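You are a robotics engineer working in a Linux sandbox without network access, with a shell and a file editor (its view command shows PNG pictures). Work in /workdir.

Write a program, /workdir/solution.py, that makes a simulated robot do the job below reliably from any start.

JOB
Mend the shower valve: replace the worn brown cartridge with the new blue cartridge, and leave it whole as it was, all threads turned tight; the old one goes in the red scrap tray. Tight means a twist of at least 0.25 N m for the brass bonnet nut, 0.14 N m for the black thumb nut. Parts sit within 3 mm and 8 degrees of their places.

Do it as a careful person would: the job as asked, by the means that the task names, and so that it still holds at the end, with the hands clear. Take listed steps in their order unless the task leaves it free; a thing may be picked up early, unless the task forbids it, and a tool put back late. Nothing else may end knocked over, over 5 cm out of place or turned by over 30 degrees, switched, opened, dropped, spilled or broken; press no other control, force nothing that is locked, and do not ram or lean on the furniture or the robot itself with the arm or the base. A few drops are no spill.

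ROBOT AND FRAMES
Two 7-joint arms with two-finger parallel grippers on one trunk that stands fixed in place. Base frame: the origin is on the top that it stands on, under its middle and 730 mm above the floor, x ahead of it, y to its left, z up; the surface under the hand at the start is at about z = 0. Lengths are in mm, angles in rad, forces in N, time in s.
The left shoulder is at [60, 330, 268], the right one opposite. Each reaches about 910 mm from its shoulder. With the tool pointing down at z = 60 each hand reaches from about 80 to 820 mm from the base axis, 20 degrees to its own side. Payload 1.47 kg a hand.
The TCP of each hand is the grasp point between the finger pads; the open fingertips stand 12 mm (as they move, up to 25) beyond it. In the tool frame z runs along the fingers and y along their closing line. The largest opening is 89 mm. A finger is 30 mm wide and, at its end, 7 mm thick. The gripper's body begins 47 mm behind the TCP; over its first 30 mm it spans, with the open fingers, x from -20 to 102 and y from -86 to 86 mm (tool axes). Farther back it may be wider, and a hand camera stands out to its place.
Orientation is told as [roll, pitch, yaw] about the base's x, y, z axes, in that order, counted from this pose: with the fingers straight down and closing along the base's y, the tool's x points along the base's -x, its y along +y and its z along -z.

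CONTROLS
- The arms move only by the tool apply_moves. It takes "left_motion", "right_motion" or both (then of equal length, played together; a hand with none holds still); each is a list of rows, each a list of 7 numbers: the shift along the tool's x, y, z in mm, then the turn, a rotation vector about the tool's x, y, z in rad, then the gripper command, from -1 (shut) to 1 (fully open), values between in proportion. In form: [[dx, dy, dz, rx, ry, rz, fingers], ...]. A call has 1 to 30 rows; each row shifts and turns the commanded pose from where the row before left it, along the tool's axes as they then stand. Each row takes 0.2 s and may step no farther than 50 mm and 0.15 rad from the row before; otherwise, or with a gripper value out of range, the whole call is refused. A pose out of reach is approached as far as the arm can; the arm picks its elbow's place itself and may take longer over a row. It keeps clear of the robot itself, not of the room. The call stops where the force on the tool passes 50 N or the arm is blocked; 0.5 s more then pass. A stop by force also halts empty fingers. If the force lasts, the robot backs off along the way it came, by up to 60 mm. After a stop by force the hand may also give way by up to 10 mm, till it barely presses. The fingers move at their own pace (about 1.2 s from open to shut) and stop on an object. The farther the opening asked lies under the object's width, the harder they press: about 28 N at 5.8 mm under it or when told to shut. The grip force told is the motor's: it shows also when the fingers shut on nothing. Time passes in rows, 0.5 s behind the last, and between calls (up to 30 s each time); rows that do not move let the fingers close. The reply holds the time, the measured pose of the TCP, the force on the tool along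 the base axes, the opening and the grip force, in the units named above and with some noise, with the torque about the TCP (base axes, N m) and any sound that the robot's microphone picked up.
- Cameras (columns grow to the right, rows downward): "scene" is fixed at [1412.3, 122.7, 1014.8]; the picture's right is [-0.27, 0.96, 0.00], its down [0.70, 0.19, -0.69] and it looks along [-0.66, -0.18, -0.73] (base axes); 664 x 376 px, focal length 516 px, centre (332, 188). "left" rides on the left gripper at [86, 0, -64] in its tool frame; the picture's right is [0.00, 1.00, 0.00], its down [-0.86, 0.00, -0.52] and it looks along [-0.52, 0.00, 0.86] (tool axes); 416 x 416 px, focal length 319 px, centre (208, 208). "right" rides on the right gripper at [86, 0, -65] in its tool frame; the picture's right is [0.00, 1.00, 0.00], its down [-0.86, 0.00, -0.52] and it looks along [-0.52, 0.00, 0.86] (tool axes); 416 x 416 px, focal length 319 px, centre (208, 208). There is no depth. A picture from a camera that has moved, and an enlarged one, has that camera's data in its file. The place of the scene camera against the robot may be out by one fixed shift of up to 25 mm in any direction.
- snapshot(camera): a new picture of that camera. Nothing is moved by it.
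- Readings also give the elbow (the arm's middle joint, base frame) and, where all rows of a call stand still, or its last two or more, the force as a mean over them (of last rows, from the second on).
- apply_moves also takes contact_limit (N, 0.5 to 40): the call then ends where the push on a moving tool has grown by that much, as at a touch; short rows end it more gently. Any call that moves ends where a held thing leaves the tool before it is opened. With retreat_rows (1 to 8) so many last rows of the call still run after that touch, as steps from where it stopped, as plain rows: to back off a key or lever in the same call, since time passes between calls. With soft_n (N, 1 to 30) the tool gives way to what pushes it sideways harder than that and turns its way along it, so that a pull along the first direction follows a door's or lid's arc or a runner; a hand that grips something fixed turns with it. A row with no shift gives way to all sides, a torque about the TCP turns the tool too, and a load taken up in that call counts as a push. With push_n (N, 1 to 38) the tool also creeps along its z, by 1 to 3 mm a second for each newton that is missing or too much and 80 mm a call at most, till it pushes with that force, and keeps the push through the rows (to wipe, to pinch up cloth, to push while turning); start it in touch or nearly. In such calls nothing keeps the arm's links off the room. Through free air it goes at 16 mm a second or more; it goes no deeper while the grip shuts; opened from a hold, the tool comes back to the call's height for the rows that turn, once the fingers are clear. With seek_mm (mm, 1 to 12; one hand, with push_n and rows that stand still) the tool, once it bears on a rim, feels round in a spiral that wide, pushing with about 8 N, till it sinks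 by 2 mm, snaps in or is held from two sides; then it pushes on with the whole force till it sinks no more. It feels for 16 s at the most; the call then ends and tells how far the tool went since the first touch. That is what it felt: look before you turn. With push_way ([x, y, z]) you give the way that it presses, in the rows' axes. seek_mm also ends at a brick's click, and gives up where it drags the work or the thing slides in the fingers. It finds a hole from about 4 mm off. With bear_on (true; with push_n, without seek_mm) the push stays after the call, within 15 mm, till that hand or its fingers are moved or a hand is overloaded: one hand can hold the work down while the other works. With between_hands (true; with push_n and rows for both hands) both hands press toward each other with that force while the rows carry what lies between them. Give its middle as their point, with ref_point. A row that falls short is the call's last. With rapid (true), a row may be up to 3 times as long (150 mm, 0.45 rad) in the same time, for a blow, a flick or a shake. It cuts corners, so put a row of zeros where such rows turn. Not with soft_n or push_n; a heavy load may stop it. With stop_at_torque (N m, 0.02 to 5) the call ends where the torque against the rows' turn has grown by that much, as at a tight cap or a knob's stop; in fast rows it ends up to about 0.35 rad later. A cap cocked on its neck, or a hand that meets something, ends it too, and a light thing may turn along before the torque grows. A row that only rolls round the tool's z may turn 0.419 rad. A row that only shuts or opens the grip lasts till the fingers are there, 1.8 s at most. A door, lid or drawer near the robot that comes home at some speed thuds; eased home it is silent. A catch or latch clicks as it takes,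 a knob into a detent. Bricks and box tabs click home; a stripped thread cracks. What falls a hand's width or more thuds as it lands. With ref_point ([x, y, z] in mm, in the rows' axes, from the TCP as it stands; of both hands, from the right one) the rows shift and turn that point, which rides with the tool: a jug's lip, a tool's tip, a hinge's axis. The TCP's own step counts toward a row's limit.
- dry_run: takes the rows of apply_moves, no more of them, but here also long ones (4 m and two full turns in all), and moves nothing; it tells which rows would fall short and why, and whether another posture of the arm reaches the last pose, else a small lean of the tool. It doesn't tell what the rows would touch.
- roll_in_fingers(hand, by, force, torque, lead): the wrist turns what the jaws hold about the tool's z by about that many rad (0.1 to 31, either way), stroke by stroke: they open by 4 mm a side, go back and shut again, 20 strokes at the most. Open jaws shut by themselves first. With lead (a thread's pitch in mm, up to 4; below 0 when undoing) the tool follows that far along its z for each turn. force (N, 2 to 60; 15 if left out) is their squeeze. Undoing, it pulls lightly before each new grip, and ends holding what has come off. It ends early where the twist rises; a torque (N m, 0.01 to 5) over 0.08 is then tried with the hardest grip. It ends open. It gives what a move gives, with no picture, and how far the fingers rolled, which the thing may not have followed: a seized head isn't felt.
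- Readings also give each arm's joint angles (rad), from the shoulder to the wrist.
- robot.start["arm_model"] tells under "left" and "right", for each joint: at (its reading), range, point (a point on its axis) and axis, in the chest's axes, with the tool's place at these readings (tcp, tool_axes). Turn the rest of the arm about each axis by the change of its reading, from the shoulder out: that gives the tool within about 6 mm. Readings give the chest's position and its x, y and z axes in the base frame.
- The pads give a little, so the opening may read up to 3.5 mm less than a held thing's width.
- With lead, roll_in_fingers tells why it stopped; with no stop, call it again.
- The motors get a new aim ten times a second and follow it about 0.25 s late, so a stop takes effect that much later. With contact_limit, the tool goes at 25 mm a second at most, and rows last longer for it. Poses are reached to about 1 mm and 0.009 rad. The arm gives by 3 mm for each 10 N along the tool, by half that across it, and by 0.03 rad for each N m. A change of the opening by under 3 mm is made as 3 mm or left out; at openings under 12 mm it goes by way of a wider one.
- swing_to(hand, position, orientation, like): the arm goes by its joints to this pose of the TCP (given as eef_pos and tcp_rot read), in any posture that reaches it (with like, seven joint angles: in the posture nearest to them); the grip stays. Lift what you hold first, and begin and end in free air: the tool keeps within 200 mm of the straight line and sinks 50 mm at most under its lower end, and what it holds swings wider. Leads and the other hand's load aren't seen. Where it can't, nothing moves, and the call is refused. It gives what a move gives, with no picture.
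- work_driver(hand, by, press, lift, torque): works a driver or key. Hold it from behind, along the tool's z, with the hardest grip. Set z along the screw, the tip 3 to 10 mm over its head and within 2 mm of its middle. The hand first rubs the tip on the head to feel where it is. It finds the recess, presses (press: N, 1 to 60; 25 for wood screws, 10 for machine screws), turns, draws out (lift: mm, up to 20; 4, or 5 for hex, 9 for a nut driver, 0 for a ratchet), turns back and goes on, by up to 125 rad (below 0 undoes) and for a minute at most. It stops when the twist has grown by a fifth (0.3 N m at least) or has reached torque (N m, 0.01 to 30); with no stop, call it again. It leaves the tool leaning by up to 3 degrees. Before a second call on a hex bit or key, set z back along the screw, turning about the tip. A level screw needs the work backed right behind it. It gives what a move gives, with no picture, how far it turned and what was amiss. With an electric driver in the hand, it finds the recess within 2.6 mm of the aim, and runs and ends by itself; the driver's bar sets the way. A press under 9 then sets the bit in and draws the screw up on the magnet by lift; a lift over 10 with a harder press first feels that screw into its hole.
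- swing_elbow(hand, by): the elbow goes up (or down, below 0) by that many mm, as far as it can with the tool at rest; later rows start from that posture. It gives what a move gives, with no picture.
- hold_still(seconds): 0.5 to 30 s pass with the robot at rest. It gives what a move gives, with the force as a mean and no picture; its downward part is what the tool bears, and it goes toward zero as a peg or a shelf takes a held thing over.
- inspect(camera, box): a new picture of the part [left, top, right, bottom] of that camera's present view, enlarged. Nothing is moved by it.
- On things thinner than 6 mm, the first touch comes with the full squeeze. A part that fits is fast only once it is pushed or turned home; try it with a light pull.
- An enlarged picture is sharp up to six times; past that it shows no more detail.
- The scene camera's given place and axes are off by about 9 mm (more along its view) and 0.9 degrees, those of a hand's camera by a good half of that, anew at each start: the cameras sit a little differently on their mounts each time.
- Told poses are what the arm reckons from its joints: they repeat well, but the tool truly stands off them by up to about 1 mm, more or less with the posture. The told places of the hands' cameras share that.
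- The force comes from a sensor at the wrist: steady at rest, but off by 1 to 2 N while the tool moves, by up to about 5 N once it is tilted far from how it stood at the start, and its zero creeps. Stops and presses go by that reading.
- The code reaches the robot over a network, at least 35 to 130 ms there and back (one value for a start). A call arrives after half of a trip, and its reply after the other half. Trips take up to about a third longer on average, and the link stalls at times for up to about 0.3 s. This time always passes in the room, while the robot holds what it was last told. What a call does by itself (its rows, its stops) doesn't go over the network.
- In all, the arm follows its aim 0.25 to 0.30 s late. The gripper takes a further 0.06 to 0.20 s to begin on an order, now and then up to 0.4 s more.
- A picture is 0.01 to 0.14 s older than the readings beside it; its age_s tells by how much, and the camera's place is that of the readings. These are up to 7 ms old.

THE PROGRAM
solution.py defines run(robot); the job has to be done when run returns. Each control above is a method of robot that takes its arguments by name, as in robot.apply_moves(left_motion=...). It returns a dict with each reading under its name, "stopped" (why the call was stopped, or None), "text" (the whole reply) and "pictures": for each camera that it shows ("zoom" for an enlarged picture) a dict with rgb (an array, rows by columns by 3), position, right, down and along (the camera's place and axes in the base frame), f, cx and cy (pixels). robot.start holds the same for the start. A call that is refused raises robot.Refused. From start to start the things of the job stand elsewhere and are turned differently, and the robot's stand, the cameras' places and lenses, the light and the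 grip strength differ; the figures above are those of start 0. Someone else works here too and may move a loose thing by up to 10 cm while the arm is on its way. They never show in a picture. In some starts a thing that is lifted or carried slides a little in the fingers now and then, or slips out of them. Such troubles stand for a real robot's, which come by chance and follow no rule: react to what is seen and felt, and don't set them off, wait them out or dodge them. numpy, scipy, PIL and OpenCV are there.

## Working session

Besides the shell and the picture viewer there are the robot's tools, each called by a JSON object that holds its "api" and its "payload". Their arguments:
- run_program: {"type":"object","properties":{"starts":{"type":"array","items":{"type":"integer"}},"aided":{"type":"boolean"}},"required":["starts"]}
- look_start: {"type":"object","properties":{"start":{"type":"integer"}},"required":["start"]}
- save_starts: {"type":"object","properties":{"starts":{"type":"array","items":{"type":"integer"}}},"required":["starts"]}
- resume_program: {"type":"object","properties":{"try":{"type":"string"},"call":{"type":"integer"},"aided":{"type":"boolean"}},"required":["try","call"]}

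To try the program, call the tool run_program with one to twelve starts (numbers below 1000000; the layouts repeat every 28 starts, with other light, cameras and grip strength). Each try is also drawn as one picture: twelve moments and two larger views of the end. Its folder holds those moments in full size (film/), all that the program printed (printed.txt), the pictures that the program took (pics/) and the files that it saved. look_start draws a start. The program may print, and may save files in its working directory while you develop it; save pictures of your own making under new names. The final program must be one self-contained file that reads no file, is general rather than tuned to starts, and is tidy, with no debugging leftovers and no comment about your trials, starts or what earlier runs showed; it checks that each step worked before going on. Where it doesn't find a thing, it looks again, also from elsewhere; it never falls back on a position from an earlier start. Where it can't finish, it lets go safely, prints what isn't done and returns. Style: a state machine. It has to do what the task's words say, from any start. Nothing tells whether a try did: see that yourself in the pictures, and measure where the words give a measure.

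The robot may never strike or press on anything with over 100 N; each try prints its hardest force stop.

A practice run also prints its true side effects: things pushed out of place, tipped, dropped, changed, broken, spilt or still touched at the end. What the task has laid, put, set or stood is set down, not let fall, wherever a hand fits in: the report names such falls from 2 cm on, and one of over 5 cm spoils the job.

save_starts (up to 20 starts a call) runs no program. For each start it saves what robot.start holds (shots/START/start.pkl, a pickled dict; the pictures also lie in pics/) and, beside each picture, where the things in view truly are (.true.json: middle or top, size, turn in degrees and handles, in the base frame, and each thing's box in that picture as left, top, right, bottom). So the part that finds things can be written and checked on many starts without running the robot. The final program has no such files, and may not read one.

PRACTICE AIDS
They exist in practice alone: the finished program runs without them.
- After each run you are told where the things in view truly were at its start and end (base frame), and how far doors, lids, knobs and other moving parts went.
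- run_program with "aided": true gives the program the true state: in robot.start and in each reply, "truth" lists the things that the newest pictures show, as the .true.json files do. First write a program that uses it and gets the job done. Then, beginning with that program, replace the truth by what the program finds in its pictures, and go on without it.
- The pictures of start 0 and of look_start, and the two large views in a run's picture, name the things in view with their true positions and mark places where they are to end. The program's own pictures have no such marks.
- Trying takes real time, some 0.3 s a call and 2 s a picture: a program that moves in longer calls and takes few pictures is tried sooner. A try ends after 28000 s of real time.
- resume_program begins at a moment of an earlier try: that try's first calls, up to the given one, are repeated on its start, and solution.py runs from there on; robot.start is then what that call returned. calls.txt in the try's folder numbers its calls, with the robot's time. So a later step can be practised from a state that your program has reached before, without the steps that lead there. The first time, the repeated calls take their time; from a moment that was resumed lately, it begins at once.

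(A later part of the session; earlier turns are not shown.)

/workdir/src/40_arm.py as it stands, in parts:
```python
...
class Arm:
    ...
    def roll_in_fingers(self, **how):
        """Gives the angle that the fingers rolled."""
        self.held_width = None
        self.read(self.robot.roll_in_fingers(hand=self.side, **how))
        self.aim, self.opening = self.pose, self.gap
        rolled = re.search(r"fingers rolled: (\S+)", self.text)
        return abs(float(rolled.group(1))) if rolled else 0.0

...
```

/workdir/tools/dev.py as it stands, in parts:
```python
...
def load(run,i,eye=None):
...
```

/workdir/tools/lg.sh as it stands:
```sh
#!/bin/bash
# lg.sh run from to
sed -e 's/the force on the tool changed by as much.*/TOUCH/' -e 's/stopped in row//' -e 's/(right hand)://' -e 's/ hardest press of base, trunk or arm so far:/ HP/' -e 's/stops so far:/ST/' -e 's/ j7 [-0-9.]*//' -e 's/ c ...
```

```bash
cd /workdir; for s in 3 4 5 16 18 19 23 26; do echo "--- $s"; grep -E "roll_|^== (fit_on|take_off)" runs/023_start$s/printed.txt | sed -E 's/.*roll_0 \[[^,]*,[^,]*, ([0-9.]+)\].*gap ([0-9.]+) j7 [-0-9.]+ (.*)/  z\1 \3/; s/ call.*//' | cut -c1-150 | tr '\n' '|' | sed 's/|==/\n==/g; s/fingers rolled//g' | grep -E "nut" | cut -c1-520; done
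```

```text
--- 3
== take_off [black thumb nut]|  z153.3 : -13.456 strokes: 7|  z155.6 : -12.741 strokes: 5|  z164.0 : -12.566 strokes: 5 stopped: it has come off its thread and is still held
== take_off [black thumb nut]|  z153.6 : -14.155 strokes: 6|  z155.2 : -12.566 strokes: 5|  z162.3 : -12.566 strokes: 5 stopped: it has come off its thread and is still held
== take_off [brass bonnet nut]|  z126.4 : -16.93 strokes: 6|  z126.8 : -7.697 strokes: 5|  z130.0 : -5.236 strokes: 5 stopped: it turns too hard, or the strokes slip, at about 0.92 N m|  z131.9 : -12.584 strokes: 6|  z127.4 : -3.176 strokes: 5 stopped: it turns too hard, or the strokes slip, at about 1.02 N m|  z128.3 : -2.827 strokes: 5 stopped: it turns too hard, or the strokes slip, at about 0.83 N m|  z138.1 : -11.257 strokes: 7 stopped: it has come off its thread and is still held
== fit_on [brass bonnet nut]|  z123.4 : 16.755 strokes: 6|  z122.5 : 1.955 strokes: 3 TIGHT|  z122.2 : 0.0 strokes: 2 TIGHT
== fit_on [black thumb nut]|  z154.3 : 16.755 strokes: 6|  z152.1 : 15.708 strokes: 6|  z151.7 : 5.184 strokes: 4 TIGHT|  z151.6 : 0.017 strokes: 2 TIGHT
== fit_on [black thumb nut]|  z155.4 : 16.93 strokes: 6|  z152.7 : 15.708 strokes: 6|  z151.1 : 5.184 strokes: 4 TIGHT|  z151.8 : 0.017 strokes: 2 TIGHT
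--- 4
== take_off [black thumb nut]|  z153.6 : -13.631 strokes: 6|  z156.4 : -15.708 strokes: 6|  z162.9 : -9.425 strokes: 4 stopped: it has come off its thread and is still held
== take_off [black thumb nut]|  z153.9 : -13.456 strokes: 6|  z154.9 : -12.915 strokes: 5|  z161.8 : -12.741 strokes: 5 stopped: it has come off its thread and is still held
== take_off [brass bonnet nut]|  z127.4 : -17.104 strokes: 6|  z132.3 : -6.283 strokes: 3 stopped: it has come off its thread and is still held
== fit_on [brass bonnet nut]|  z123.4 : 16.755 strokes: 6|  z122.8 : 2.304 strokes: 3 TIGHT|  z121.5 : 0.017 strokes: 2 TIGHT
== fit_on [black thumb nut]|  z156.1 : 16.755 strokes: 6|  z152.0 : 15.708 strokes: 6|  z152.1 : 5.184 strokes: 4 TIGHT|  z151.9 : 0.017 strokes: 2 TIGHT
== fit_on [black thumb nut]|  z155.5 : 16.755 strokes: 6|  z151.5 : 15.708 strokes: 6|  z152.8 : 5.184 strokes: 4 TIGHT|  z151.7 : 0.017 strokes: 2 TIGHT
--- 5
== take_off [black thumb nut]|  z154.5 : -14.312 strokes: 6|  z155.5 : -15.708 strokes: 6|  z161.5 : -9.425 strokes: 4 stopped: it has come off its thread and is still held
== take_off [black thumb nut]|  z153.6 : -13.98 strokes: 6|  z156.0 : -12.566 strokes: 5|  z162.2 : -12.566 strokes: 5 stopped: it has come off its thread and is still held
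== take_off [brass bonnet nut]|  z126.4 : -16.755 strokes: 6|  z126.9 : -3.7 strokes: 4 stopped: it turns too hard, or the strokes slip, at about 0.95 N m|  z133.5 : -6.231 strokes: 6 stopped: it has come off its thread and is still held
== fit_on [brass bonnet nut]|  z122.3 : 17.104 strokes: 6|  z121.7 : 1.536 strokes: 3 TIGHT|  z121.9 : 0.0 strokes: 2 TIGHT
== fit_on [black thumb nut]|  z154.5 : 17.104 strokes: 6|  z151.2 : 15.708 strokes: 6|  z152.2 : 4.765 strokes: 4 TIGHT|  z152.0 : 0.017 strokes: 2 TIGHT
== fit_on [black thumb nut]|  z155.1 : 17.279 strokes: 7|  z151.8 : 15.708 strokes: 6|  z151.4 : 4.747 strokes: 4 TIGHT|  z151.9 : 0.017 strokes: 2 TIGHT
--- 16
== take_off [black thumb nut]|  z155.0 : -14.486 strokes: 6|  z155.2 : -12.566 strokes: 5|  z162.7 : -12.566 strokes: 5 stopped: it has come off its thread and is still held
== take_off [black thumb nut]|  z155.3 : -14.155 strokes: 6|  z155.6 : -12.566 strokes: 5|  z163.0 : -12.566 strokes: 5 stopped: it has come off its thread and is still held
== take_off [brass bonnet nut]|  z127.1 : -16.755 strokes: 6|  z127.5 : -10.838 strokes: 6|  z132.0 : -11.188 strokes: 6|  z127.8 : -6.196 strokes: 6|  z132.1 : -3.316 strokes: 2 stopped: it has come off its thread and is still held
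== fit_on [brass bonnet nut]|  z121.8 : 17.104 strokes: 6|  z123.3 : 1.885 strokes: 3 TIGHT|  z121.7 : 0.0 strokes: 2 TIGHT
== fit_on [black thumb nut]|  z155.1 : 17.104 strokes: 6|  z151.3 : 15.708 strokes: 6|  z151.8 : 4.73 strokes: 4 TIGHT|  z151.4 : 0.017 strokes: 2 TIGHT
== fit_on [black thumb nut]|  z155.2 : 17.104 strokes: 6|  z153.4 : 15.708 strokes: 6|  z151.8 : 4.608 strokes: 4 TIGHT|  z151.7 : 0.017 strokes: 2 TIGHT
--- 18
== take_off [black thumb nut]|  z153.3 : -13.282 strokes: 6|  z155.5 : -12.566 strokes: 5|  z163.7 : -12.566 strokes: 5 stopped: it has come off its thread and is still held
== take_off [black thumb nut]|  z156.5 : -17.122 strokes: 7|  z157.4 : -12.566 strokes: 5|  z164.3 : -9.425 strokes: 4 stopped: it has come off its thread and is still held
== take_off [brass bonnet nut]|  z128.2 : -16.581 strokes: 6|  z132.0 : -6.283 strokes: 3 stopped: it has come off its thread and is still held
== fit_on [brass bonnet nut]|  z122.8 : 17.279 strokes: 7|  z122.4 : 1.902 strokes: 3 TIGHT|  z122.4 : 0.0 strokes: 2 TIGHT
== fit_on [black thumb nut]|  z154.8 : 17.104 strokes: 6|  z153.2 : 15.708 strokes: 6|  z151.6 : 5.201 strokes: 4 TIGHT|  z151.3 : 0.017 strokes: 2 TIGHT
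== fit_on [black thumb nut]|  z155.2 : 17.279 strokes: 7|  z153.0 : 15.708 strokes: 6|  z151.7 : 4.765 strokes: 4 TIGHT|  z151.5 : 0.017 strokes: 2 TIGHT
--- 19
== take_off [black thumb nut]|  z154.2 : -15.533 strokes: 6|  z157.7 : -15.359 strokes: 6|  z162.6 : -9.425 strokes: 4 stopped: it has come off its thread and is still held
== take_off [black thumb nut]|  z154.1 : -14.329 strokes: 6|  z155.1 : -12.566 strokes: 5|  z162.4 : -12.566 strokes: 5 stopped: it has come off its thread and is still held
== take_off [brass bonnet nut]|  z126.5 : -16.232 strokes: 6|  z132.2 : -9.442 strokes: 6 stopped: it has come off its thread and is still held
== fit_on [brass bonnet nut]|  z122.9 : 17.279 strokes: 7|  z121.7 : 1.501 strokes: 3 TIGHT|  z121.7 : 0.0 strokes: 2 TIGHT
== fit_on [black thumb nut]|  z154.2 : 17.453 strokes: 7|  z154.2 : 15.359 strokes: 6|  z150.6 : 5.637 strokes: 4 TIGHT|  z151.5 : 0.017 strokes: 2 TIGHT
== fit_on [black thumb nut]|  z154.4 : 16.755 strokes: 6|  z152.4 : 15.708 strokes: 6|  z151.5 : 5.184 strokes: 4 TIGHT|  z152.4 : 0.017 strokes: 2 TIGHT
--- 23
== take_off [black thumb nut]|  z155.0 : -14.312 strokes: 6|  z155.8 : -12.566 strokes: 5|  z162.5 : -12.566 strokes: 5 stopped: it has come off its thread and is still held
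== take_off [black thumb nut]|  z155.1 : -17.122 strokes: 7|  z156.0 : -12.566 strokes: 5|  z162.5 : -9.425 strokes: 4 stopped: it has come off its thread and is still held
== take_off [brass bonnet nut]|  z125.8 : -17.628 strokes: 6|  z131.3 : -5.934 strokes: 3 stopped: it has come off its thread and is still held
== fit_on [brass bonnet nut]|  z123.2 : 17.104 strokes: 6|  z122.4 : 1.623 strokes: 3 TIGHT|  z122.1 : 0.017 strokes: 2 TIGHT
== fit_on [black thumb nut]|  z155.0 : 17.104 strokes: 6|  z152.5 : 15.708 strokes: 6|  z152.3 : 4.747 strokes: 4 TIGHT|  z152.2 : 0.017 strokes: 2 TIGHT
== fit_on [black thumb nut]|  z156.5 : 17.279 strokes: 7|  z152.9 : 15.708 strokes: 6|  z151.5 : 4.747 strokes: 4 TIGHT|  z152.3 : 0.017 strokes: 2 TIGHT
--- 26
== take_off [black thumb nut]|  z154.2 : -13.282 strokes: 6|  z155.0 : -12.566 strokes: 5|  z162.1 : -12.566 strokes: 5 stopped: it has come off its thread and is still held
== take_off [black thumb nut]|  z153.0 : -15.01 strokes: 6|  z155.1 : -12.566 strokes: 5|  z163.0 : -12.566 strokes: 5 stopped: it has come off its thread and is still held
== take_off [brass bonnet nut]|  z126.5 : -16.581 strokes: 6|  z132.2 : -9.425 strokes: 4 stopped: it has come off its thread and is still held
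== fit_on [brass bonnet nut]|  z122.3 : 17.802 strokes: 7|  z122.6 : 1.449 strokes: 3 TIGHT|  z121.9 : 0.017 strokes: 2 TIGHT
== fit_on [black thumb nut]|  z156.9 : 17.977 strokes: 7|  z154.3 : 15.708 strokes: 6|  z150.9 : 3.578 strokes: 4 TIGHT|  z152.1 : 0.017 strokes: 2 TIGHT
== fit_on [black thumb nut]|  z156.0 : 17.802 strokes: 7|  z153.2 : 15.708 strokes: 6|  z150.7 : 4.136 strokes: 4 TIGHT|  z151.4 : 0.017 strokes: 2 TIGHT
```

```bash
cd /workdir; for s in 3 16 5 19; do echo "---- $s"; W=260 tools/lg.sh 023_start$s "== take_off .brass" "== park" | grep -v "^ v[0-9]" | head -40; done
```

```text
---- 3
== take_off [brass bonnet nut] call 105 t547 wall1192
 #106 t550 apply10 [481.4, 18.3, 253.6] [0.002, -0.006, 2.365] F [0.7, 0.6, -0.1] gap 54.5
 fit (v15) (P[452.64 34.97 0. ] yaw45.2 0.51)
 first_hold brass bonnet nut -> Hold([452.64 34.97 122. ] lean[0. 0. 0.] side-15 w50 o65 c0.58)
 #109 t552 apply1 [481.1, 18.3, 253.5] [-0.002, -0.003, 2.365] F [0.7, 0.0, -0.4] gap 64.4
 #110 t554 apply7 [452.4, 35.4, 141.9] [0.0, 0.002, 2.885] F [0.7, 0.4, 0.2] gap 64.4
 #111 t556 apply5c [452.1, 35.8, 122.6] [-0.002, 0.002, 2.885] F [0.8, 0.5, -0.1] gap 64.4
 #112 t558 apply1 [452.1, 35.7, 122.6] [0.0, 0.002, 2.885] F [0.5, 0.2, 0.1] gap 49.6
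 #113 t629 roll_0 [452.2, 35.6, 126.4] [-0.018, -0.009, 0.964] F [0.7, 0.6, -0.7] gap 74.1 fingers rolled: -16.93 strokes: 6
 #114 t630 apply1 [452.2, 35.6, 126.4] [-0.018, -0.009, 0.964] F [0.7, 0.6, -0.7] gap 58.0
 #115 t631 apply1 [452.5, 34.6, 125.1] [0.0, 0.0, 0.964] F [0.4, 0.5, -0.5] gap 58.0
 #116 t694 roll_0 [452.7, 35.4, 126.8] [-0.002, -0.007, -1.815] F [0.5, 0.6, -0.3] gap 74.1 fingers rolled: -7.697 strokes: 5
 #117 t695 apply1 [452.6, 35.4, 126.8] [-0.002, -0.007, -1.815] F [0.6, 0.5, -0.2] gap 58.0
 #118 t696 apply1 [452.6, 35.2, 125.6] [-0.002, -0.007, -1.815] F [0.5, 0.4, -0.4] gap 58.0
 #119 t739 roll_0 [451.4, 35.0, 130.0] [-0.005, -0.002, 0.969] F [0.5, 0.8, -0.5] gap 73.6 fingers rolled: -5.236 strokes: 5 stopped: it turns too hard, or the strokes slip, at about 0.92 N m
 #120 t740 apply1 [451.4, 35.0, 129.9] [-0.005, -0.002, 0.969] F [0.6, 0.8, -0.5] gap 57.5
 #121 t741 apply1 [453.1, 34.5, 125.7] [0.002, -0.007, 0.968] F [0.5, 0.7, -0.6] gap 57.5
 #122 t816 roll_0 [449.0, 34.2, 131.9] [-0.002, -0.003, 0.899] F [0.3, 0.6, -0.6] gap 73.2 fingers rolled: -12.584 strokes: 6
 #123 t817 apply1 [449.0, 34.2, 131.9] [-0.002, -0.003, 0.899] F [0.3, 0.6, -0.6] gap 58.0
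 #124 t818 apply1 [452.7, 34.7, 125.2] [-0.002, -0.002, 0.901] F [0.3, 0.5, 0.4] gap 58.0
 #125 t866 roll_0 [449.1, 34.4, 127.4] [-0.003, -0.002, -1.768] F [0.6, 1.2, -0.3] gap 72.0 fingers rolled: -3.176 strokes: 5 stopped: it turns too hard, or the strokes slip, at about 1.02 N m
 #126 t868 apply1 [449.1, 34.4, 127.4] [-0.003, -0.002, -1.768] F [0.5, 1.2, -0.3] gap 58.0
 #127 t869 apply1 [452.6, 34.5, 125.0] [-0.003, -0.002, -1.768] F [0.3, 0.9, -0.2] gap 58.0
 #128 t908 roll_0 [448.7, 33.8, 128.3] [-0.004, -0.003, -1.527] F [0.0, 0.7, -0.3] gap 73.6 fingers rolled: -2.827 strokes: 5 stopped: it turns too hard, or the strokes slip, at about 0.83 N m
 #129 t909 apply1 [448.7, 33.8, 128.4] [-0.004, -0.003, -1.527] F [0.1, 0.7, -0.3] gap 57.5
 lean 125.2:-0
 #131 t983 roll_0 [447.5, 32.2, 138.1] [-0.003, 0.0, -0.061] F [0.6, 1.1, -1.3] gap 49.6 fingers rolled: -11.257 strokes: 7 stopped: it has come off its thread and is still held
 #132 t985 apply3c [447.3, 32.0, 150.2] [-0.003, 0.0, -0.061] F [-0.1, 0.7, -1.5] gap 49.6
== park [brass bonnet nut] call 132 t985 wall2223
---- 16
== take_off [brass bonnet nut] call 106 t541 wall1148
 #107 t544 apply9 [515.0, -94.7, 248.7] [0.004, 0.004, 2.354] F [0.2, 0.7, -0.4] gap 55.7
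 fit (v15) (P[487.39 -70.92 0. ] yaw45.3 0.57)
 first_hold brass bonnet nut -> Hold([487.39 -70.92 122. ] lean[0. 0. 0.] side-15 w50 o65 c0.58)
 #110 t545 apply1 [515.0, -95.1, 248.5] [0.002, 0.005, 2.356] F [0.1, 0.4, -0.6] gap 64.4
 #111 t547 apply7 [487.8, -70.9, 141.2] [0.003, 0.004, 2.874] F [0.2, 0.5, -0.6] gap 64.4
 #112 t549 apply5c [488.3, -70.9, 121.4] [0.005, 0.005, 2.874] F [0.0, 0.0, -0.6] gap 64.4
 #113 t551 apply1 [488.3, -70.8, 121.4] [0.003, 0.005, 2.874] F [-1.2, -1.3, 0.9] gap 49.6
 #114 t552 apply1 [488.3, -70.8, 121.4] [0.002, 0.005, 2.876] F [1.6, 4.4, -0.5] gap 49.6
 #115 t552 apply1 [488.3, -70.8, 121.5] [0.002, 0.003, 2.874] F [0.9, 2.5, -0.6] gap 49.6
 #116 t625 roll_0 [486.8, -71.2, 127.1] [0.0, -0.001, 0.772] F [-0.3, 0.4, -0.2] gap 73.9 fingers rolled: -16.755 strokes: 6
 #117 t626 apply1 [486.8, -71.2, 127.0] [0.0, -0.001, 0.772] F [-0.2, 0.4, -0.1] gap 58.0
 #118 t627 apply1 [487.7, -70.6, 125.0] [0.002, -0.001, 0.773] F [-0.3, 0.5, -0.6] gap 58.0
 #119 t703 roll_0 [487.4, -71.6, 127.5] [0.002, -0.004, -0.983] F [0.2, 0.9, -0.1] gap 73.9 fingers rolled: -10.838 strokes: 6
 #120 t704 apply1 [487.3, -71.6, 127.5] [0.002, -0.004, -0.983] F [0.2, 0.8, -0.1] gap 58.3
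 #121 t705 apply1 [487.0, -70.6, 125.1] [0.002, -0.004, -0.983] F [0.0, 0.7, -0.3] gap 58.0
 #122 t770 roll_0 [483.4, -72.4, 132.0] [-0.009, -0.01, 0.716] F [0.2, 0.5, -0.2] gap 73.9 fingers rolled: -11.188 strokes: 6
 #123 t771 apply1 [483.4, -72.4, 131.9] [-0.009, -0.01, 0.716] F [0.2, 0.6, -0.2] gap 58.0
 #124 t772 apply1 [487.6, -70.8, 125.8] [-0.003, 0.0, 0.717] F [-0.1, 0.5, -0.1] gap 58.0
 #125 t840 roll_0 [483.7, -72.1, 127.8] [-0.003, -0.007, -2.501] F [0.0, 0.3, 0.1] gap 71.2 fingers rolled: -6.196 strokes: 6
 #126 t841 apply1 [483.7, -72.1, 127.8] [-0.003, -0.007, -2.501] F [0.1, 0.2, 0.1] gap 58.0
 lean 125.5:-0
 #128 t851 roll_0 [482.1, -75.0, 132.1] [-0.002, 0.0, 0.813] F [0.0, 0.4, -1.4] gap 50.0 fingers rolled: -3.316 strokes: 2 stopped: it has come off its thread and is still held
 #129 t852 apply3c [482.1, -74.5, 144.2] [-0.002, 0.0, 0.813] F [-0.2, 0.7, -1.3] gap 50.0
== park [brass bonnet nut] call 129 t852 wall1912
---- 5
== take_off [brass bonnet nut] call 107 t525 wall1136
 #108 t528 apply10 [545.1, -120.4, 233.7] [0.004, -0.002, 2.358] F [-0.1, -0.2, 0.0] gap 55.8
 fit (v15) (P[ 523.22 -106.34 0. ] yaw45.3 0.50)
 first_hold brass bonnet nut -> Hold([ 523.22 -106.34 122. ] lean[0. 0. 0.] side-15 w50 o65 c0.58)
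 #111 t530 apply1 [544.9, -120.4, 233.6] [0.004, -0.002, 2.358] F [0.0, -0.2, 0.1] gap 64.3
 #112 t532 apply7 [523.6, -105.7, 140.7] [0.002, -0.005, 2.88] F [-0.3, 0.0, 0.3] gap 64.3
 #113 t532 apply1 [523.1, -106.2, 142.0] [0.0, 0.004, 2.88] F [-0.2, 0.2, 0.4] gap 64.3
 #114 t534 apply5c [522.5, -106.4, 122.5] [0.002, 0.004, 2.882] F [-0.6, 0.1, 0.3] gap 64.3
 #115 t536 apply1 [522.9, -106.1, 122.3] [0.0, 0.004, 2.882] F [-0.1, 0.4, 0.4] gap 49.6
 #116 t606 roll_0 [523.5, -106.1, 126.4] [0.002, -0.004, 0.789] F [-0.3, 0.0, 0.4] gap 74.1 fingers rolled: -16.755 strokes: 6
 #117 t607 apply1 [523.5, -106.1, 126.3] [0.002, -0.004, 0.789] F [-0.1, -0.3, 0.7] gap 58.1
 #118 t608 apply1 [523.4, -106.0, 125.5] [0.002, -0.004, 0.789] F [-0.1, 0.0, 0.6] gap 58.1
 #119 t651 roll_0 [523.1, -106.2, 126.9] [0.004, -0.011, -2.48] F [0.1, 0.2, 0.6] gap 74.5 fingers rolled: -3.7 strokes: 4 stopped: it turns too hard, or the strokes slip, at about 0.95 N m
 #120 t652 apply1 [523.1, -106.2, 126.8] [0.004, -0.011, -2.48] F [-0.1, -0.2, 0.5] gap 58.5
 #121 t653 apply1 [523.3, -106.4, 126.2] [0.003, 0.003, -2.482] F [-0.1, 0.2, 0.9] gap 58.5
 #122 t708 roll_0 [522.2, -106.7, 133.5] [-0.007, 0.0, -2.561] F [0.4, 0.1, -0.2] gap 49.6 fingers rolled: -6.231 strokes: 6 stopped: it has come off its thread and is still held
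 #123 t709 apply3c [522.1, -106.9, 145.6] [-0.007, 0.0, -2.561] F [0.1, -0.1, -0.5] gap 49.6
== park [brass bonnet nut] call 123 t709 wall1594
---- 19
== take_off [brass bonnet nut] call 107 t522 wall1160
 #108 t525 apply9 [403.4, 18.2, 244.2] [-0.001, -0.002, 2.36] F [0.4, 0.1, 0.2] gap 54.4
 fit (v15) (P[380.86 35.9 0. ] yaw45.7 0.55)
 first_hold brass bonnet nut -> Hold([380.86 35.9 122. ] lean[0. 0. 0.] side-15 w50 o65 c0.58)
 #111 t527 apply1 [403.1, 18.0, 243.7] [-0.003, -0.002, 2.36] F [0.3, 0.2, 0.3] gap 64.3
 #112 t529 apply7 [381.0, 35.7, 142.1] [0.0, 0.004, 2.88] F [0.5, 0.1, 0.4] gap 64.3
 #113 t530 apply5c [380.3, 36.3, 122.0] [0.0, 0.004, 2.881] F [0.4, 0.2, 0.1] gap 64.3
 #114 t532 apply1 [380.3, 36.3, 122.1] [0.002, 0.002, 2.881] F [-2.3, -0.9, 1.5] gap 49.6
 #115 t534 apply1 [380.2, 36.3, 122.1] [0.0, 0.002, 2.881] F [0.9, 0.8, 0.2] gap 49.6
 #116 t605 roll_0 [380.8, 36.1, 126.5] [-0.002, -0.002, 0.271] F [0.2, 0.1, 0.0] gap 73.9 fingers rolled: -16.232 strokes: 6
 #117 t606 apply1 [380.8, 36.1, 126.5] [-0.002, -0.002, 0.271] F [0.3, 0.1, 0.1] gap 57.9
 #118 t607 apply1 [380.8, 36.2, 125.3] [-0.002, -0.002, 0.271] F [0.3, 0.0, 0.1] gap 57.9
 #119 t668 roll_0 [380.8, 35.6, 132.2] [0.0, -0.002, 0.274] F [0.3, 0.5, -1.3] gap 49.6 fingers rolled: -9.442 strokes: 6 stopped: it has come off its thread and is still held
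 #120 t669 apply3c [380.5, 35.1, 144.4] [0.0, -0.004, 0.274] F [0.5, 0.4, -1.5] gap 49.6
== park [brass bonnet nut] call 120 t669 wall1525
```

```bash
cd /workdir; grep -l "too hard" runs/*/printed.txt; for r in runs/0[12]*_start*; do if grep -q "take_off .brass" $r/printed.txt; then echo "$r: $(sed -n '/== take_off .brass/,/== park/p' $r/printed.txt | grep roll_ | sed -E 's/.*roll_0 \[[^,]*,[^,]*, ([0-9.]+)\].*gap ([0-9.]+) j7 [-0-9.]+ (.*)/z\1 \3/; s/fingers rolled: //; s/stopped: it has come off.*/OFF/; s/stopped: it turns too hard, or the strokes slip, at about/HARD/; s/strokes: /s/' | tr '\n' '|' | cut -c1-250)"; fi; done; ls runs/023_start3; sed -n 125,140p runs/023_start3/calls.txt | cut -c1-300
```

```text
runs/023_start3/printed.txt
runs/023_start5/printed.txt
runs/023_start6/printed.txt
runs/021_start0: z122.5 -17.628 s6|z128.4 -3.142 s2 OFF|
runs/021_start5: z122.0 -16.755 s6|z129.0 -10.297 s6 OFF|
runs/021_start8: z121.0 -16.406 s6|z123.9 -12.584 s7|z125.7 -6.248 s6|z131.4 -3.316 s2 OFF|
runs/023_start16: z127.1 -16.755 s6|z127.5 -10.838 s6|z132.0 -11.188 s6|z127.8 -6.196 s6|z132.1 -3.316 s2 OFF|
runs/023_start17: z125.1 -17.453 s6|z131.5 -6.283 s3 OFF|
runs/023_start18: z128.2 -16.581 s6|z132.0 -6.283 s3 OFF|
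runs/023_start19: z126.5 -16.232 s6|z132.2 -9.442 s6 OFF|
runs/023_start20: z127.2 -16.406 s6|z132.1 -7.33 s5 OFF|
runs/023_start23: z125.8 -17.628 s6|z131.3 -5.934 s3 OFF|
runs/023_start24: z127.3 -16.406 s6|z131.4 -7.33 s5 OFF|
runs/023_start26: z126.5 -16.581 s6|z132.2 -9.425 s4 OFF|
runs/023_start3: z126.4 -16.93 s6|z126.8 -7.697 s5|z130.0 -5.236 s5 HARD 0.92 N m|z131.9 -12.584 s6|z127.4 -3.176 s5 HARD 1.02 N m|z128.3 -2.827 s5 HARD 0.83 N m|z138.1 -11.257 s7 OFF|
runs/023_start4: z127.4 -17.104 s6|z132.3 -6.283 s3 OFF|
runs/023_start5: z126.4 -16.755 s6|z126.9 -3.7 s4 HARD 0.95 N m|z133.5 -6.231 s6 OFF|
runs/023_start6: z126.9 -16.406 s6|z125.9 -3.892 s4 HARD 0.94 N m|z132.3 -6.301 s6 OFF|
calls.txt
film
film.png
pics
printed.txt
solution.py
v000.pkl
v000.png
v001.pkl
v001.png
v002.pkl
v002.png
v003.pkl
v003.png
v004.pkl
v004.png
v005.pkl
v005.png
v006.pkl
v006.png
v007.pkl
v007.png
v008.pkl
v008.png
v009.pkl
v009.png
v010.pkl
v010.png
v011.pkl
v011.png
v012.pkl
v012.png
v013.pkl
v013.png
v014.pkl
v014.png
v015.pkl
v015.png
v016.pkl
v016.png
v017.pkl
v017.png
v018.pkl
v018.png
v019.pkl
v019.png
v020.pkl
v020.png
v021.pkl
v021.png
v022.pkl
v022.png
v023.pkl
v023.png
v024.pkl
v024.png
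v025.pkl
v025.png
v026.pkl
v026.png
v027.pkl
v027.png
v028.pkl
v028.png
v029.pkl
v029.png
v030.pkl
v030.png
v031.pkl
v031.png
v032.pkl
v032.png
v033.pkl
v033.png
v034.pkl
v034.png
v035.pkl
v035.png
v036.pkl
v036.png
v037.pkl
v037.png
v038.pkl
v038.png
v039.pkl
v039.png
v040.pkl
v040.png
v041.pkl
v041.png
v042.pkl
v042.png
v043.pkl
v043.png
v044.pkl
v044.png
v045.pkl
v045.png
v046.pkl
v046.png
v047.pkl
v047.png
v048.pkl
v048.png
v049.pkl
v049.png
v050.pkl
v050.png
v051.pkl
v051.png
v052.pkl
v052.png
v053.pkl
v053.png
v054.pkl
v054.png
v055.pkl
v055.png
v056.pkl
v056.png
v057.pkl
v057.png
125 866.5 s roll_in_fingers
126 867.8 s apply_moves
127 868.6 s apply_moves
128 907.9 s roll_in_fingers
129 909.2 s apply_moves
130 910.0 s apply_moves
131 983.3 s roll_in_fingers
132 984.6 s apply_moves
133 991.3 s apply_moves
134 993.8 s apply_moves
135 995.8 s apply_moves
136 997.0 s apply_moves
137 998.0 s apply_moves
138 1000.3 s apply_moves
139 1001.2 s apply_moves
140 1001.3 s inspect
```

```bash
cd /workdir; grep -E "#11[0-9] " runs/023_start3/printed.txt | cut -c1-150; sed -n 112,118p runs/023_start3/calls.txt; cat > solution.py <<'E'
import numpy as np
def show(tag, r):
    ex=[x[:110] for x in r['text'].split('\n') if not x.startswith(('left_','right_','chest','t:','hardest','stops so'))]
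    print(tag, r['t'], r['right_eef_pos'], r['right_tcp_rot'], 'F', r['right_wrist_force'], 'M', r['right_moment'], r['right_finger_gap'], r['right_joint angles'][6], *ex)
def run(robot):
    show('start', robot.start)
    g=2*58/89-1
    r=robot.apply_moves(right_motion=[[0,0,0,0,0,0.3,g]]*6); show('back',r)
    r=robot.apply_moves(right_motion=[[0,0,0,0,0,0,-1]]); show('shut',r)
    for k in range(14):
        r=robot.apply_moves(right_motion=[[0,0,-1.5*0.1/6.283,0,0,-0.1,-1]]*3, stop_at_torque=0.5); show('turn%d'%k,r)
    for k in range(4):
        r=robot.apply_moves(right_motion=[[0,0,-1.0,0,0,0,-1]]); show('pull%d'%k,r)
E
```

```text
    #110 t554 apply7 [452.4, 35.4, 141.9] [0.0, 0.002, 2.885] F [0.7, 0.4, 0.2] gap 64.4 j7 1.04
    #111 t556 apply5c [452.1, 35.8, 122.6] [-0.002, 0.002, 2.885] F [0.8, 0.5, -0.1] gap 64.4 j7 1.044
    #112 t558 apply1 [452.1, 35.7, 122.6] [0.0, 0.002, 2.885] F [0.5, 0.2, 0.1] gap 49.6 j7 1.044
    #113 t629 roll_0 [452.2, 35.6, 126.4] [-0.018, -0.009, 0.964] F [0.7, 0.6, -0.7] gap 74.1 j7 -3.042 fingers rolled: -16.93 strokes: 6
    #114 t630 apply1 [452.2, 35.6, 126.4] [-0.018, -0.009, 0.964] F [0.7, 0.6, -0.7] gap 58.0 j7 -3.042
    #115 t631 apply1 [452.5, 34.6, 125.1] [0.0, 0.0, 0.964] F [0.4, 0.5, -0.5] gap 58.0 j7 -3.056
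    #116 t694 roll_0 [452.7, 35.4, 126.8] [-0.002, -0.007, -1.815] F [0.5, 0.6, -0.3] gap 74.1 j7 -0.454 fingers rolled: -7.697 strokes: 5
    #117 t695 apply1 [452.6, 35.4, 126.8] [-0.002, -0.007, -1.815] F [0.6, 0.5, -0.2] gap 58.0 j7 -0.454
    #118 t696 apply1 [452.6, 35.2, 125.6] [-0.002, -0.007, -1.815] F [0.5, 0.4, -0.4] gap 58.0 j7 -0.454
    #119 t739 roll_0 [451.4, 35.0, 130.0] [-0.005, -0.002, 0.969] F [0.5, 0.8, -0.5] gap 73.6 j7 -3.054 fingers rolled: -5.236 strokes: 5 stopped: it 
112 558.3 s apply_moves
113 629.2 s roll_in_fingers
114 630.5 s apply_moves
115 631.3 s apply_moves
116 693.9 s roll_in_fingers
117 695.2 s apply_moves
118 696.0 s apply_moves
```

{"api": "resume_program", "payload": {"try": "023_start3", "call": 115, "aided": true}}

```text
start 3: the program ran to its end; ended at 654 s after 20 calls; force stops 0; side effects: valve bonnet is still touched; picture: runs/024_start3/film.png
truly, at the start (base frame, mm): new blue cartridge middle [519.0, 232.0, 60.0], turned 153.0 degrees; white shower knob middle [453.0, 35.0, 155.0], turned 45.0 degrees; nickel cover plate middle [453.0, 35.0, 127.0], turned 45.0 degrees; black thumb nut middle [410.0, -7.0, 128.0], turned 45.0 degrees; black thumb nut middle [495.0, 78.0, 128.0], turned 45.0 degrees; red scrap tray top [623.0, 272.0, 16.0], turned -58.0 degrees; leaflet middle [227.0, 259.0, 133.0], turned 50.0 degrees; shower valve middle [453.0, 35.0, 74.0], turned 45.0 degrees; red scrap tray middle [623.0, 272.0, 27.0], turned -58.0 degrees; shower valve board middle [488.0, 0.0, 12.0], turned 45.0 degrees
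truly, at the end (base frame, mm): new blue cartridge middle [519.0, 232.0, 60.0], turned 153.0 degrees; white shower knob middle [552.0, -56.0, 29.0], turned 45.0 degrees; brass bonnet nut middle [453.0, 35.0, 108.0], turned 65.0 degrees; nickel cover plate middle [297.0, -114.0, 21.0], turned 45.0 degrees; black thumb nut middle [482.0, -128.0, 19.0], turned -157.0 degrees; black thumb nut middle [623.0, 14.0, 19.0], turned -158.0 degrees; worn brown cartridge middle [452.0, 35.0, 108.0], turned 45.0 degrees; red scrap tray top [623.0, 272.0, 16.0], turned -58.0 degrees; shower valve middle [452.0, 35.0, 74.0], turned 45.0 degrees; shower valve board middle [488.0, 0.0, 12.0], turned 45.0 degrees; red scrap tray middle [623.0, 272.0, 27.0], turned -58.0 degrees; leaflet middle [227.0, 259.0, 133.0], turned 50.0 degrees
e arm can: row 3 (row 3: joint 7 at its end (1 is at the shoul right joints allow a turn about the tool's z of: [6.109, 0.0]
turn8 646.0 [452.8, 35.0, 125.6] [0.002, -0.005, 1.437] F [-0.9, 1.4, 2.4] M [-0.01, 0.09, 0.01] 50.0 -3.058 right hand out of reach, approached as far as the arm can: row 1 (row 1: joint 7 at its end (1 is at the shoul right joints allow a turn about the tool's z of: [6.109, 0.0]
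turn9 646.9 [452.9, 35.0, 125.6] [0.002, -0.005, 1.437] F [-0.9, 1.5, 2.4] M [-0.01, 0.09, 0.01] 50.0 -3.058 right hand out of reach, approached as far as the arm can: row 1 (row 1: joint 7 at its end (1 is at the shoul right joints allow a turn about the tool's z of: [6.109, 0.0]
turn10 647.7 [452.9, 35.0, 125.6] [0.002, -0.005, 1.437] F [-0.8, 1.6, 2.4] M [-0.02, 0.08, 0.01] 50.0 -3.058 right hand out of reach, approached as far as the arm can: row 1 (row 1: joint 7 at its end (1 is at the shoul right joints allow a turn about the tool's z of: [6.109, 0.0]
turn11 648.5 [452.9, 35.0, 125.6] [0.002, -0.005, 1.437] F [-0.9, 1.6, 2.4] M [-0.02, 0.08, 0.01] 50.0 -3.058 right hand out of reach, approached as far as the arm can: row 1 (row 1: joint 7 at its end (1 is at the shoul right joints allow a turn about the tool's z of: [6.109, 0.0]
turn12 649.4 [452.9, 35.0, 125.6] [0.002, -0.005, 1.437] F [-0.8, 1.6, 2.3] M [-0.01, 0.07, 0.01] 50.0 -3.058 right hand out of reach, approached as far as the arm can: row 1 (row 1: joint 7 at its end (1 is at the shoul right joints allow a turn about the tool's z of: [6.109, 0.0]
turn13 650.3 [452.9, 35.0, 125.6] [0.002, -0.005, 1.437] F [-0.8, 1.7, 2.4] M [-0.03, 0.08, 0.01] 50.0 -3.058 right hand out of reach, approached as far as the arm can: row 1 (row 1: joint 7 at its end (1 is at the shoul right joints allow a turn about the tool's z of: [6.109, 0.0]
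pull0 651.1 [452.9, 35.1, 125.6] [0.002, -0.004, 1.437] F [0.1, 1.0, 0.6] M [-0.05, 0.07, 0.01] 50.0 -3.056 right joints allow a turn about the tool's z of: [6.109, 0.0]
pull1 652.0 [452.8, 35.1, 125.9] [0.002, -0.002, 1.436] F [0.3, 0.7, -1.7] M [-0.04, 0.08, 0.01] 50.0 -3.056 right joints allow a turn about the tool's z of: [6.109, 0.0]
pull2 652.8 [452.8, 34.9, 127.9] [0.0, -0.002, 1.436] F [0.4, 0.4, -1.3] M [-0.04, 0.08, 0.01] 50.0 -3.056 right joints allow a turn about the tool's z of: [6.109, 0.0]
pull3 653.6 [452.8, 35.2, 128.6] [0.0, -0.002, 1.436] F [0.5, 0.4, -1.3] M [-0.05, 0.09, 0.01] 50.0 -3.056 right joints allow a turn about the tool's z of: [6.109, 0.0]
```

```bash
cd /workdir; cut -c1-170 runs/024_start3/printed.txt | head -14
```

```text
start 631.3 [452.8, 34.9, 125.0] [0.0, 0.0, 0.964] F [0.4, 0.5, -0.5] M [-0.07, 0.09, 0.01] 58.0 -3.056 right joints allow a turn about the tool's z of: [6.283, -0.349]
back 633.1 [453.2, 34.6, 125.7] [0.002, 0.005, -0.836] F [0.7, 0.5, -0.2] M [-0.06, 0.11, 0.0] 58.0 -1.393 right joints allow a turn about the tool's z of: [4.712, -2.094
shut 635.1 [452.9, 35.1, 125.5] [-0.002, 0.0, -0.833] F [0.6, 0.3, -0.2] M [-0.02, 0.1, 0.01] 50.0 -1.388 right joints allow a turn about the tool's z of: [4.712, -2.094]
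turn0 636.5 [452.9, 35.1, 125.6] [-0.002, 0.0, -0.534] F [0.7, 0.6, -0.2] M [-0.06, 0.11, -0.04] 50.0 -1.669 right joints allow a turn about the tool's z of: [5.061, -1.7
turn1 637.7 [452.8, 35.3, 125.6] [-0.002, 0.0, -0.236] F [-0.2, -0.5, 2.2] M [-0.07, 0.09, -0.03] 50.0 -1.946 right joints allow a turn about the tool's z of: [5.236, -1.
turn2 638.9 [452.8, 35.3, 125.6] [-0.002, -0.002, 0.065] F [-0.3, -0.3, 2.2] M [-0.06, 0.12, -0.03] 50.0 -2.225 right joints allow a turn about the tool's z of: [5.585, -
turn3 640.2 [452.8, 35.4, 125.7] [-0.002, -0.002, 0.365] F [-0.5, -0.8, 2.5] M [-0.07, 0.1, -0.04] 50.0 -2.503 right joints allow a turn about the tool's z of: [5.934, -0
turn4 641.4 [452.8, 35.4, 125.8] [-0.002, -0.002, 0.666] F [-0.3, 0.4, 2.4] M [-0.09, 0.08, -0.03] 50.0 -2.78 right joints allow a turn about the tool's z of: [6.109, -0.
turn5 642.7 [452.8, 35.4, 125.8] [-0.002, -0.002, 0.97] F [-0.2, 3.0, 2.1] M [-0.12, 0.1, -0.02] 50.0 -3.058 right joints allow a turn about the tool's z of: [6.283, -0.3
turn6 644.0 [452.6, 34.9, 125.7] [-0.002, -0.004, 1.262] F [0.0, 2.7, 1.2] M [-0.01, 0.1, 0.02] 50.0 -3.054 right joints allow a turn about the tool's z of: [6.283, 0.0]
turn7 645.2 [452.8, 35.0, 125.6] [0.002, -0.005, 1.438] F [-1.0, 1.6, 2.4] M [-0.02, 0.1, 0.01] 50.0 -3.058 right hand out of reach, approached as far as the arm can: row
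turn8 646.0 [452.8, 35.0, 125.6] [0.002, -0.005, 1.437] F [-0.9, 1.4, 2.4] M [-0.01, 0.09, 0.01] 50.0 -3.058 right hand out of reach, approached as far as the arm can: ro
turn9 646.9 [452.9, 35.0, 125.6] [0.002, -0.005, 1.437] F [-0.9, 1.5, 2.4] M [-0.01, 0.09, 0.01] 50.0 -3.058 right hand out of reach, approached as far as the arm can: ro
turn10 647.7 [452.9, 35.0, 125.6] [0.002, -0.005, 1.437] F [-0.8, 1.6, 2.4] M [-0.02, 0.08, 0.01] 50.0 -3.058 right hand out of reach, approached as far as the arm can: r
```

```bash
cd /workdir; W=250 tools/lg.sh 021_start8 "== scrap" "== check_tray" | grep -v "^ v[0-9]" | head -30; python - <<'E'
import pickle
s=pickle.load(open('/workdir/shots/0/start.pkl','rb'))
m=s['arm_model']['right']
for k,v in m.items(): print(k,v)
E
```

```text
== scrap [worn cartridge] call 139 t782 wall1514
 #140 t784 apply7 [730.7, -8.5, 274.9] [-0.494, 0.18, 2.306] F [-0.4, 0.3, -1.7] gap 10.1
 fit_tray [884.21 31.68 27. ] -> True
 fit (v18) (P[764.9 8.25 207.85] tilt30.0@-156 yaw54.2 0.85)
 fit (v18) (P[764.81 8.17 207.91] tilt29.9@-156 yaw54.1 0.85)
 grip [-1.65 0.02 76.99] tilt [ 0.12 -0.07] spin -95.9
 place_in_tray -> P[861.28 5.95 60.78] tilt113.9@45 yaw45.1
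 #144 t789 apply17 [861.4, 4.9, 95.5] [-0.009, 1.15, -2.363] F [-0.7, 0.5, -2.2] gap 10.1
 #145 t792 apply13c [870.2, 1.2, 77.8] [0.042, 1.18, -2.325] F [-0.5, 0.2, -1.9] gap 10.1 the right forearm leant on something, up to 57 N HP 57 N ST 1 13 the arm was blocked (forearm on something outside); the commanded pose is now the measur
scrap, worn cartridge: it touched something before it was down
== back_off [worn cartridge] call 145 t792 wall1533
 #146 t793 apply3c [869.6, 0.8, 87.3] [0.044, 1.176, -2.322] F [-0.5, 0.3, -1.9] gap 10.1 the right forearm leant on something, up to 7 N HP 57 N ST 1
== scrap [worn cartridge] call 146 t793 wall1535
 #147 t797 apply17 [733.5, -8.6, 271.3] [-0.49, 0.176, 2.305] F [-0.7, 0.5, -2.3] gap 10.1 HP 57 N ST 1
 #148 t798 apply1 [733.5, -7.3, 275.2] [-0.496, 0.188, 2.306] F [-0.6, 0.5, -2.0] gap 10.1 HP 57 N ST 1
 fit_tray [887.14 32.02 27. ] -> True
 fit (v20) (P[768.06 9.08 208.37] tilt30.1@-157 yaw52.9 0.85)
 fit (v20) (P[768.09 9.12 208.36] tilt30.2@-157 yaw52.9 0.85)
 grip [-1.66 -0.02 77.01] tilt [ 0.09 -0.01] spin -94.6
 place_in_tray -> P[861.44 5.8 60.87] tilt113.9@45 yaw45.0
 #152 t803 apply17 [862.2, 6.5, 97.4] [0.0, 1.156, -2.353] F [-0.4, 0.5, -1.9] gap 10.1 HP 57 N ST 1
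 #153 t804 apply1 [861.2, 5.6, 95.9] [-0.002, 1.155, -2.356] F [-0.6, 0.3, -1.9] gap 10.1 HP 57 N ST 1
 #154 t807 apply13c [869.7, 2.4, 75.9] [0.039, 1.176, -2.325] F [-0.5, 0.6, -2.3] gap 10.1 the right forearm leant on something, up to 59 N HP 58 N ST 2 13 the arm was blocked (forearm on something outside); the commanded pose is now the measur
scrap, worn cartridge: it touched something before it was down
== back_off [worn cartridge] call 154 t807 wall1558
 #155 t808 apply3c [868.3, 3.4, 86.2] [0.039, 1.175, -2.323] F [-0.7, 0.3, -2.2] gap 10.1 the right forearm leant on something, up to 22 N HP 58 N ST 2
== put_aside [worn cartridge] call 155 t808 wall1561
 #156 t814 apply27 [536.6, -274.0, 113.1] [0.002, -0.002, 2.358] F [-0.7, -0.1, -2.0] gap 10.1 HP 58 N ST 2
 #157 t815 apply1 [538.2, -276.0, 113.8] [-0.007, 0.002, 2.349] F [-0.5, -0.1, -1.8] gap 10.1 HP 58 N ST 2
 #158 t817 apply11c [538.1, -276.5, 88.4] [-0.002, 0.009, 2.351] F [-0.9, -0.6, -0.9] gap 10.1 HP 58 N ST 2 9 TOUCH
at [1.06727, -0.54437, -0.41556, 2.15251, -0.20996, 1.49383, -2.41728]
range [[-3.05433, 3.05433], [-2.02458, 2.05949], [-3.05433, 3.05433], [-0.05236, 3.15905], [-3.05433, 3.05433], [-1.65806, 3.10669], [-3.05433, 3.05433]]
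point [[60.0, -330.0, 0.0], [60.0, -330.0, 0.0], [-13.2, -462.9, 250.7], [25.2, -437.2, 275.6], [296.4, -219.8, 325.7], [296.4, -219.8, 325.7], [353.5, -169.3, 228.9]]
axis [[0.0, 0.0, 1.0], [-0.8759, 0.4824, 0.0], [-0.2499, -0.4536, 0.8554], [-0.6348, 0.7439, 0.2091], [0.7482, 0.6593, -0.0742], [-0.6611, 0.7503, 0.0013], [0.0012, 0.0027, -1.0]]
slides [False, False, False, False, False, False, False]
tcp [353.7, -168.9, 79.1]
tool_axes [[-1.0, 0.0021, -0.0012], [0.0021, 1.0, 0.0027], [0.0012, 0.0027, -1.0]]
```

```bash
cd /workdir; for s in 3 18; do echo "---- $s"; W=230 tools/lg.sh 023_start$s "== pick_up .new" "== fit_on" | grep -v "^ v[0-9]" | head -70; done
```

```text
---- 3
== pick_up [new cartridge] call 176 t1054 wall2351
 #177 t1056 apply4 [523.9, 187.0, 195.8] [-0.264, -0.023, 2.363] F [0.3, 0.7, -0.4] gap 24.8
 fit (v22) (P[519.42 231.19 13.18] tilt0.0@-64 yaw15.0 0.84)
 confirm new cartridge -> True
 first_hold new cartridge -> None
== turn_upright [new cartridge] call 178 t1056 wall2353
 #180 t1058 apply1 [524.1, 187.1, 195.7] [-0.262, -0.024, 2.363] F [0.2, 0.7, -0.4] gap 42.8
 #181 t1060 apply9 [505.4, 234.5, 121.9] [0.0, 0.178, 2.883] F [0.4, 0.9, -0.6] gap 42.8
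 #182 t1064 apply18c [516.4, 232.2, 60.1] [-0.002, 0.176, 2.883] F [0.5, 0.3, 0.4] gap 42.8 r18: TOUCH
turn_upright, new cartridge: the fingers touched something on the way in
== back_off [new cartridge] call 182 t1064 wall2364
 #183 t1066 apply1 [515.7, 232.0, 60.0] [-0.002, 0.178, 2.883] F [0.8, 0.6, 1.4] gap 50.8
 #184 t1069 apply10c [508.7, 233.4, 98.2] [0.0, 0.176, 2.883] F [0.5, 0.8, -0.1] gap 50.8
== pick_up [new cartridge] call 184 t1069 wall2374
 #185 t1071 apply9 [523.3, 186.1, 194.7] [-0.26, -0.021, 2.361] F [0.5, 0.6, -0.4] gap 50.8
 #186 t1072 apply1 [524.7, 185.9, 195.9] [-0.263, -0.028, 2.361] F [0.3, 1.0, -0.2] gap 50.8
 fit (v23) (P[519.01 230.85 13.18] tilt0.0@-64 yaw15.0 0.83)
 confirm new cartridge -> True
 first_hold new cartridge -> None
== turn_upright [new cartridge] call 187 t1072 wall2379
 #189 t1074 apply1 [525.2, 185.9, 195.6] [-0.263, -0.028, 2.361] F [0.3, 0.9, -0.6] gap 24.8
 #190 t1077 apply8 [522.4, 221.3, 141.9] [0.001, -0.178, 1.831] F [0.8, 0.7, -0.1] gap 24.8
 #191 t1080 apply12c [520.3, 228.6, 97.5] [0.001, -0.177, 1.831] F [0.7, 0.7, -0.3] gap 24.8
 #192 t1081 apply1 [519.9, 228.9, 97.2] [0.003, -0.178, 1.831] F [0.7, 0.9, -0.3] gap 9.7
 #193 t1082 apply3c [519.7, 228.6, 109.5] [0.003, -0.177, 1.831] F [0.5, 0.9, -1.3] gap 9.7
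 #194 t1085 apply11 [568.1, 13.2, 121.8] [0.0, -0.171, 2.358] F [0.7, 1.1, -0.5] gap 9.7
 #195 t1088 apply11c [567.7, 12.9, 97.3] [0.002, -0.173, 2.358] F [0.2, 1.1, 0.8] gap 9.7 r9: TOUCH
 #196 t1089 apply1 [567.7, 12.8, 97.3] [0.002, -0.173, 2.358] F [0.4, 0.9, 0.2] gap 24.8
 #197 t1090 apply4 [572.9, 7.8, 141.3] [0.0, -0.173, 2.358] F [0.5, 1.1, -0.4] gap 24.8
== pick_up [new cartridge] call 197 t1090 wall2407
 #198 t1092 apply4 [594.4, -3.2, 198.3] [0.0, 0.0, 2.358] F [0.5, 1.0, -0.4] gap 24.8
 fit (v24) (P[565.58 14.69 12. ] yaw0.0 0.82)
 confirm new cartridge -> True
 first_hold new cartridge -> Hold([565.58 14.69 89.5 ] lean[0. 0. 0.] side-45 w10 o25 c0.27)
 #201 t1093 apply1 [594.3, -3.0, 198.0] [0.0, 0.0, 2.36] F [0.4, 1.0, -0.4] gap 24.8
 #202 t1094 apply4 [565.5, 15.2, 144.2] [0.0, 0.0, 2.36] F [0.6, 1.1, -0.4] gap 24.8
 #203 t1098 apply14c [565.4, 14.6, 89.9] [0.0, 0.0, 2.36] F [0.8, 0.7, -0.4] gap 24.8
 #204 t1099 apply1 [565.5, 14.6, 90.0] [0.0, 0.0, 2.36] F [0.9, 0.8, -0.4] gap 9.7
 #205 t1101 apply3c [565.3, 15.3, 101.9] [0.0, 0.0, 2.358] F [0.4, 0.5, -1.1] gap 9.7
== fit_on [new cartridge] call 205 t1101 wall2420
---- 18
== pick_up [new cartridge] call 183 t732 wall1609
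 #184 t734 apply5 [619.2, 66.2, 187.7] [-0.255, 0.031, 2.348] F [-0.4, 0.5, 0.0] gap 24.8
 fit (v24) (P[615.56 115.43 11.93] tilt0.0@112 yaw90.7 0.83)
 confirm new cartridge -> True
 first_hold new cartridge -> None
== turn_upright [new cartridge] call 185 t734 wall1612
 #187 t736 apply1 [619.5, 66.4, 187.8] [-0.255, 0.03, 2.349] F [-0.1, 0.5, -0.2] gap 42.8
 #188 t738 apply6 [606.0, 125.6, 121.5] [0.005, 0.174, 2.356] F [-0.4, 0.6, -0.2] gap 42.8
 #189 t742 apply18c [614.1, 118.1, 58.4] [0.004, 0.174, 2.356] F [-0.7, 0.6, 0.6] gap 42.8 r18: TOUCH
turn_upright, new cartridge: the fingers touched something on the way in
== back_off [new cartridge] call 189 t742 wall1623
 #190 t743 apply1 [613.7, 117.2, 58.5] [0.005, 0.174, 2.356] F [-0.5, 0.8, -0.1] gap 50.9
 #191 t746 apply10c [608.2, 122.7, 97.5] [0.005, 0.174, 2.356] F [-0.4, 0.7, -0.3] gap 50.9
== pick_up [new cartridge] call 191 t746 wall1631
 #192 t748 apply7 [617.8, 65.6, 187.6] [-0.26, 0.028, 2.354] F [-0.1, 0.4, 0.0] gap 50.9
 fit (v25) (P[615.4 115.39 11.93] tilt0.0@112 yaw90.7 0.82)
 confirm new cartridge -> True
 first_hold new cartridge -> None
== turn_upright [new cartridge] call 193 t748 wall1634
 #195 t750 apply1 [617.8, 66.0, 187.1] [-0.258, 0.028, 2.354] F [-0.2, 0.5, -0.1] gap 24.8
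 #196 t752 apply8 [605.6, 117.2, 140.6] [0.002, 0.171, 2.878] F [-0.1, 0.6, -0.4] gap 24.8
 #197 t755 apply12c [612.4, 115.6, 95.7] [0.002, 0.171, 2.878] F [-0.4, 0.5, -0.2] gap 24.8
 #198 t757 apply1 [612.3, 115.8, 95.7] [0.002, 0.171, 2.878] F [-0.4, 0.6, -0.2] gap 10.0
 #199 t758 apply3c [612.8, 116.0, 107.5] [0.002, 0.171, 2.878] F [-0.4, 0.6, -1.0] gap 10.0
 #200 t760 apply9 [622.5, 29.2, 121.4] [-0.002, 0.174, 2.356] F [-0.4, 0.6, -0.8] gap 10.0
 #201 t763 apply11c [623.8, 29.2, 95.9] [-0.002, 0.174, 2.356] F [-0.4, 0.7, -0.1] gap 10.0 r9: TOUCH
 #202 t764 apply1 [623.8, 29.1, 95.8] [-0.002, 0.174, 2.356] F [-0.4, 0.7, -0.2] gap 24.8
 #203 t765 apply4 [617.1, 35.0, 140.3] [-0.002, 0.174, 2.356] F [-0.5, 0.5, -0.3] gap 24.8
== pick_up [new cartridge] call 203 t765 wall1663
 #204 t767 apply4 [654.5, -0.4, 190.2] [-0.002, 0.005, 2.355] F [-0.4, 0.7, -0.2] gap 24.8
 #205 t768 apply1 [657.1, -1.2, 191.0] [0.0, -0.005, 2.356] F [-0.3, 0.7, 0.0] gap 24.8
 fit (v26) (P[626.3 26.75 12. ] yaw0.0 0.83)
 confirm new cartridge -> True
 first_hold new cartridge -> Hold([626.3 26.75 89.5 ] lean[0. 0. 0.] side-45 w10 o25 c0.27)
 #208 t769 apply1 [657.1, -1.2, 191.1] [0.0, -0.003, 2.356] F [-0.3, 0.8, -0.1] gap 24.8
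 #209 t770 apply4 [626.3, 26.5, 145.0] [0.0, -0.003, 2.356] F [0.1, 0.8, -0.4] gap 24.8
 #210 t774 apply14c [626.6, 26.9, 90.0] [0.0, -0.003, 2.356] F [-0.2, 0.7, -0.1] gap 24.8
 #211 t775 apply1 [626.6, 26.8, 90.2] [0.0, -0.003, 2.356] F [-0.4, 0.6, -0.1] gap 10.0
 #212 t776 apply3c [626.3, 26.9, 102.2] [0.0, -0.005, 2.356] F [0.2, 0.8, -0.4] gap 10.0
== fit_on [new cartridge] call 212 t776 wall1681
```

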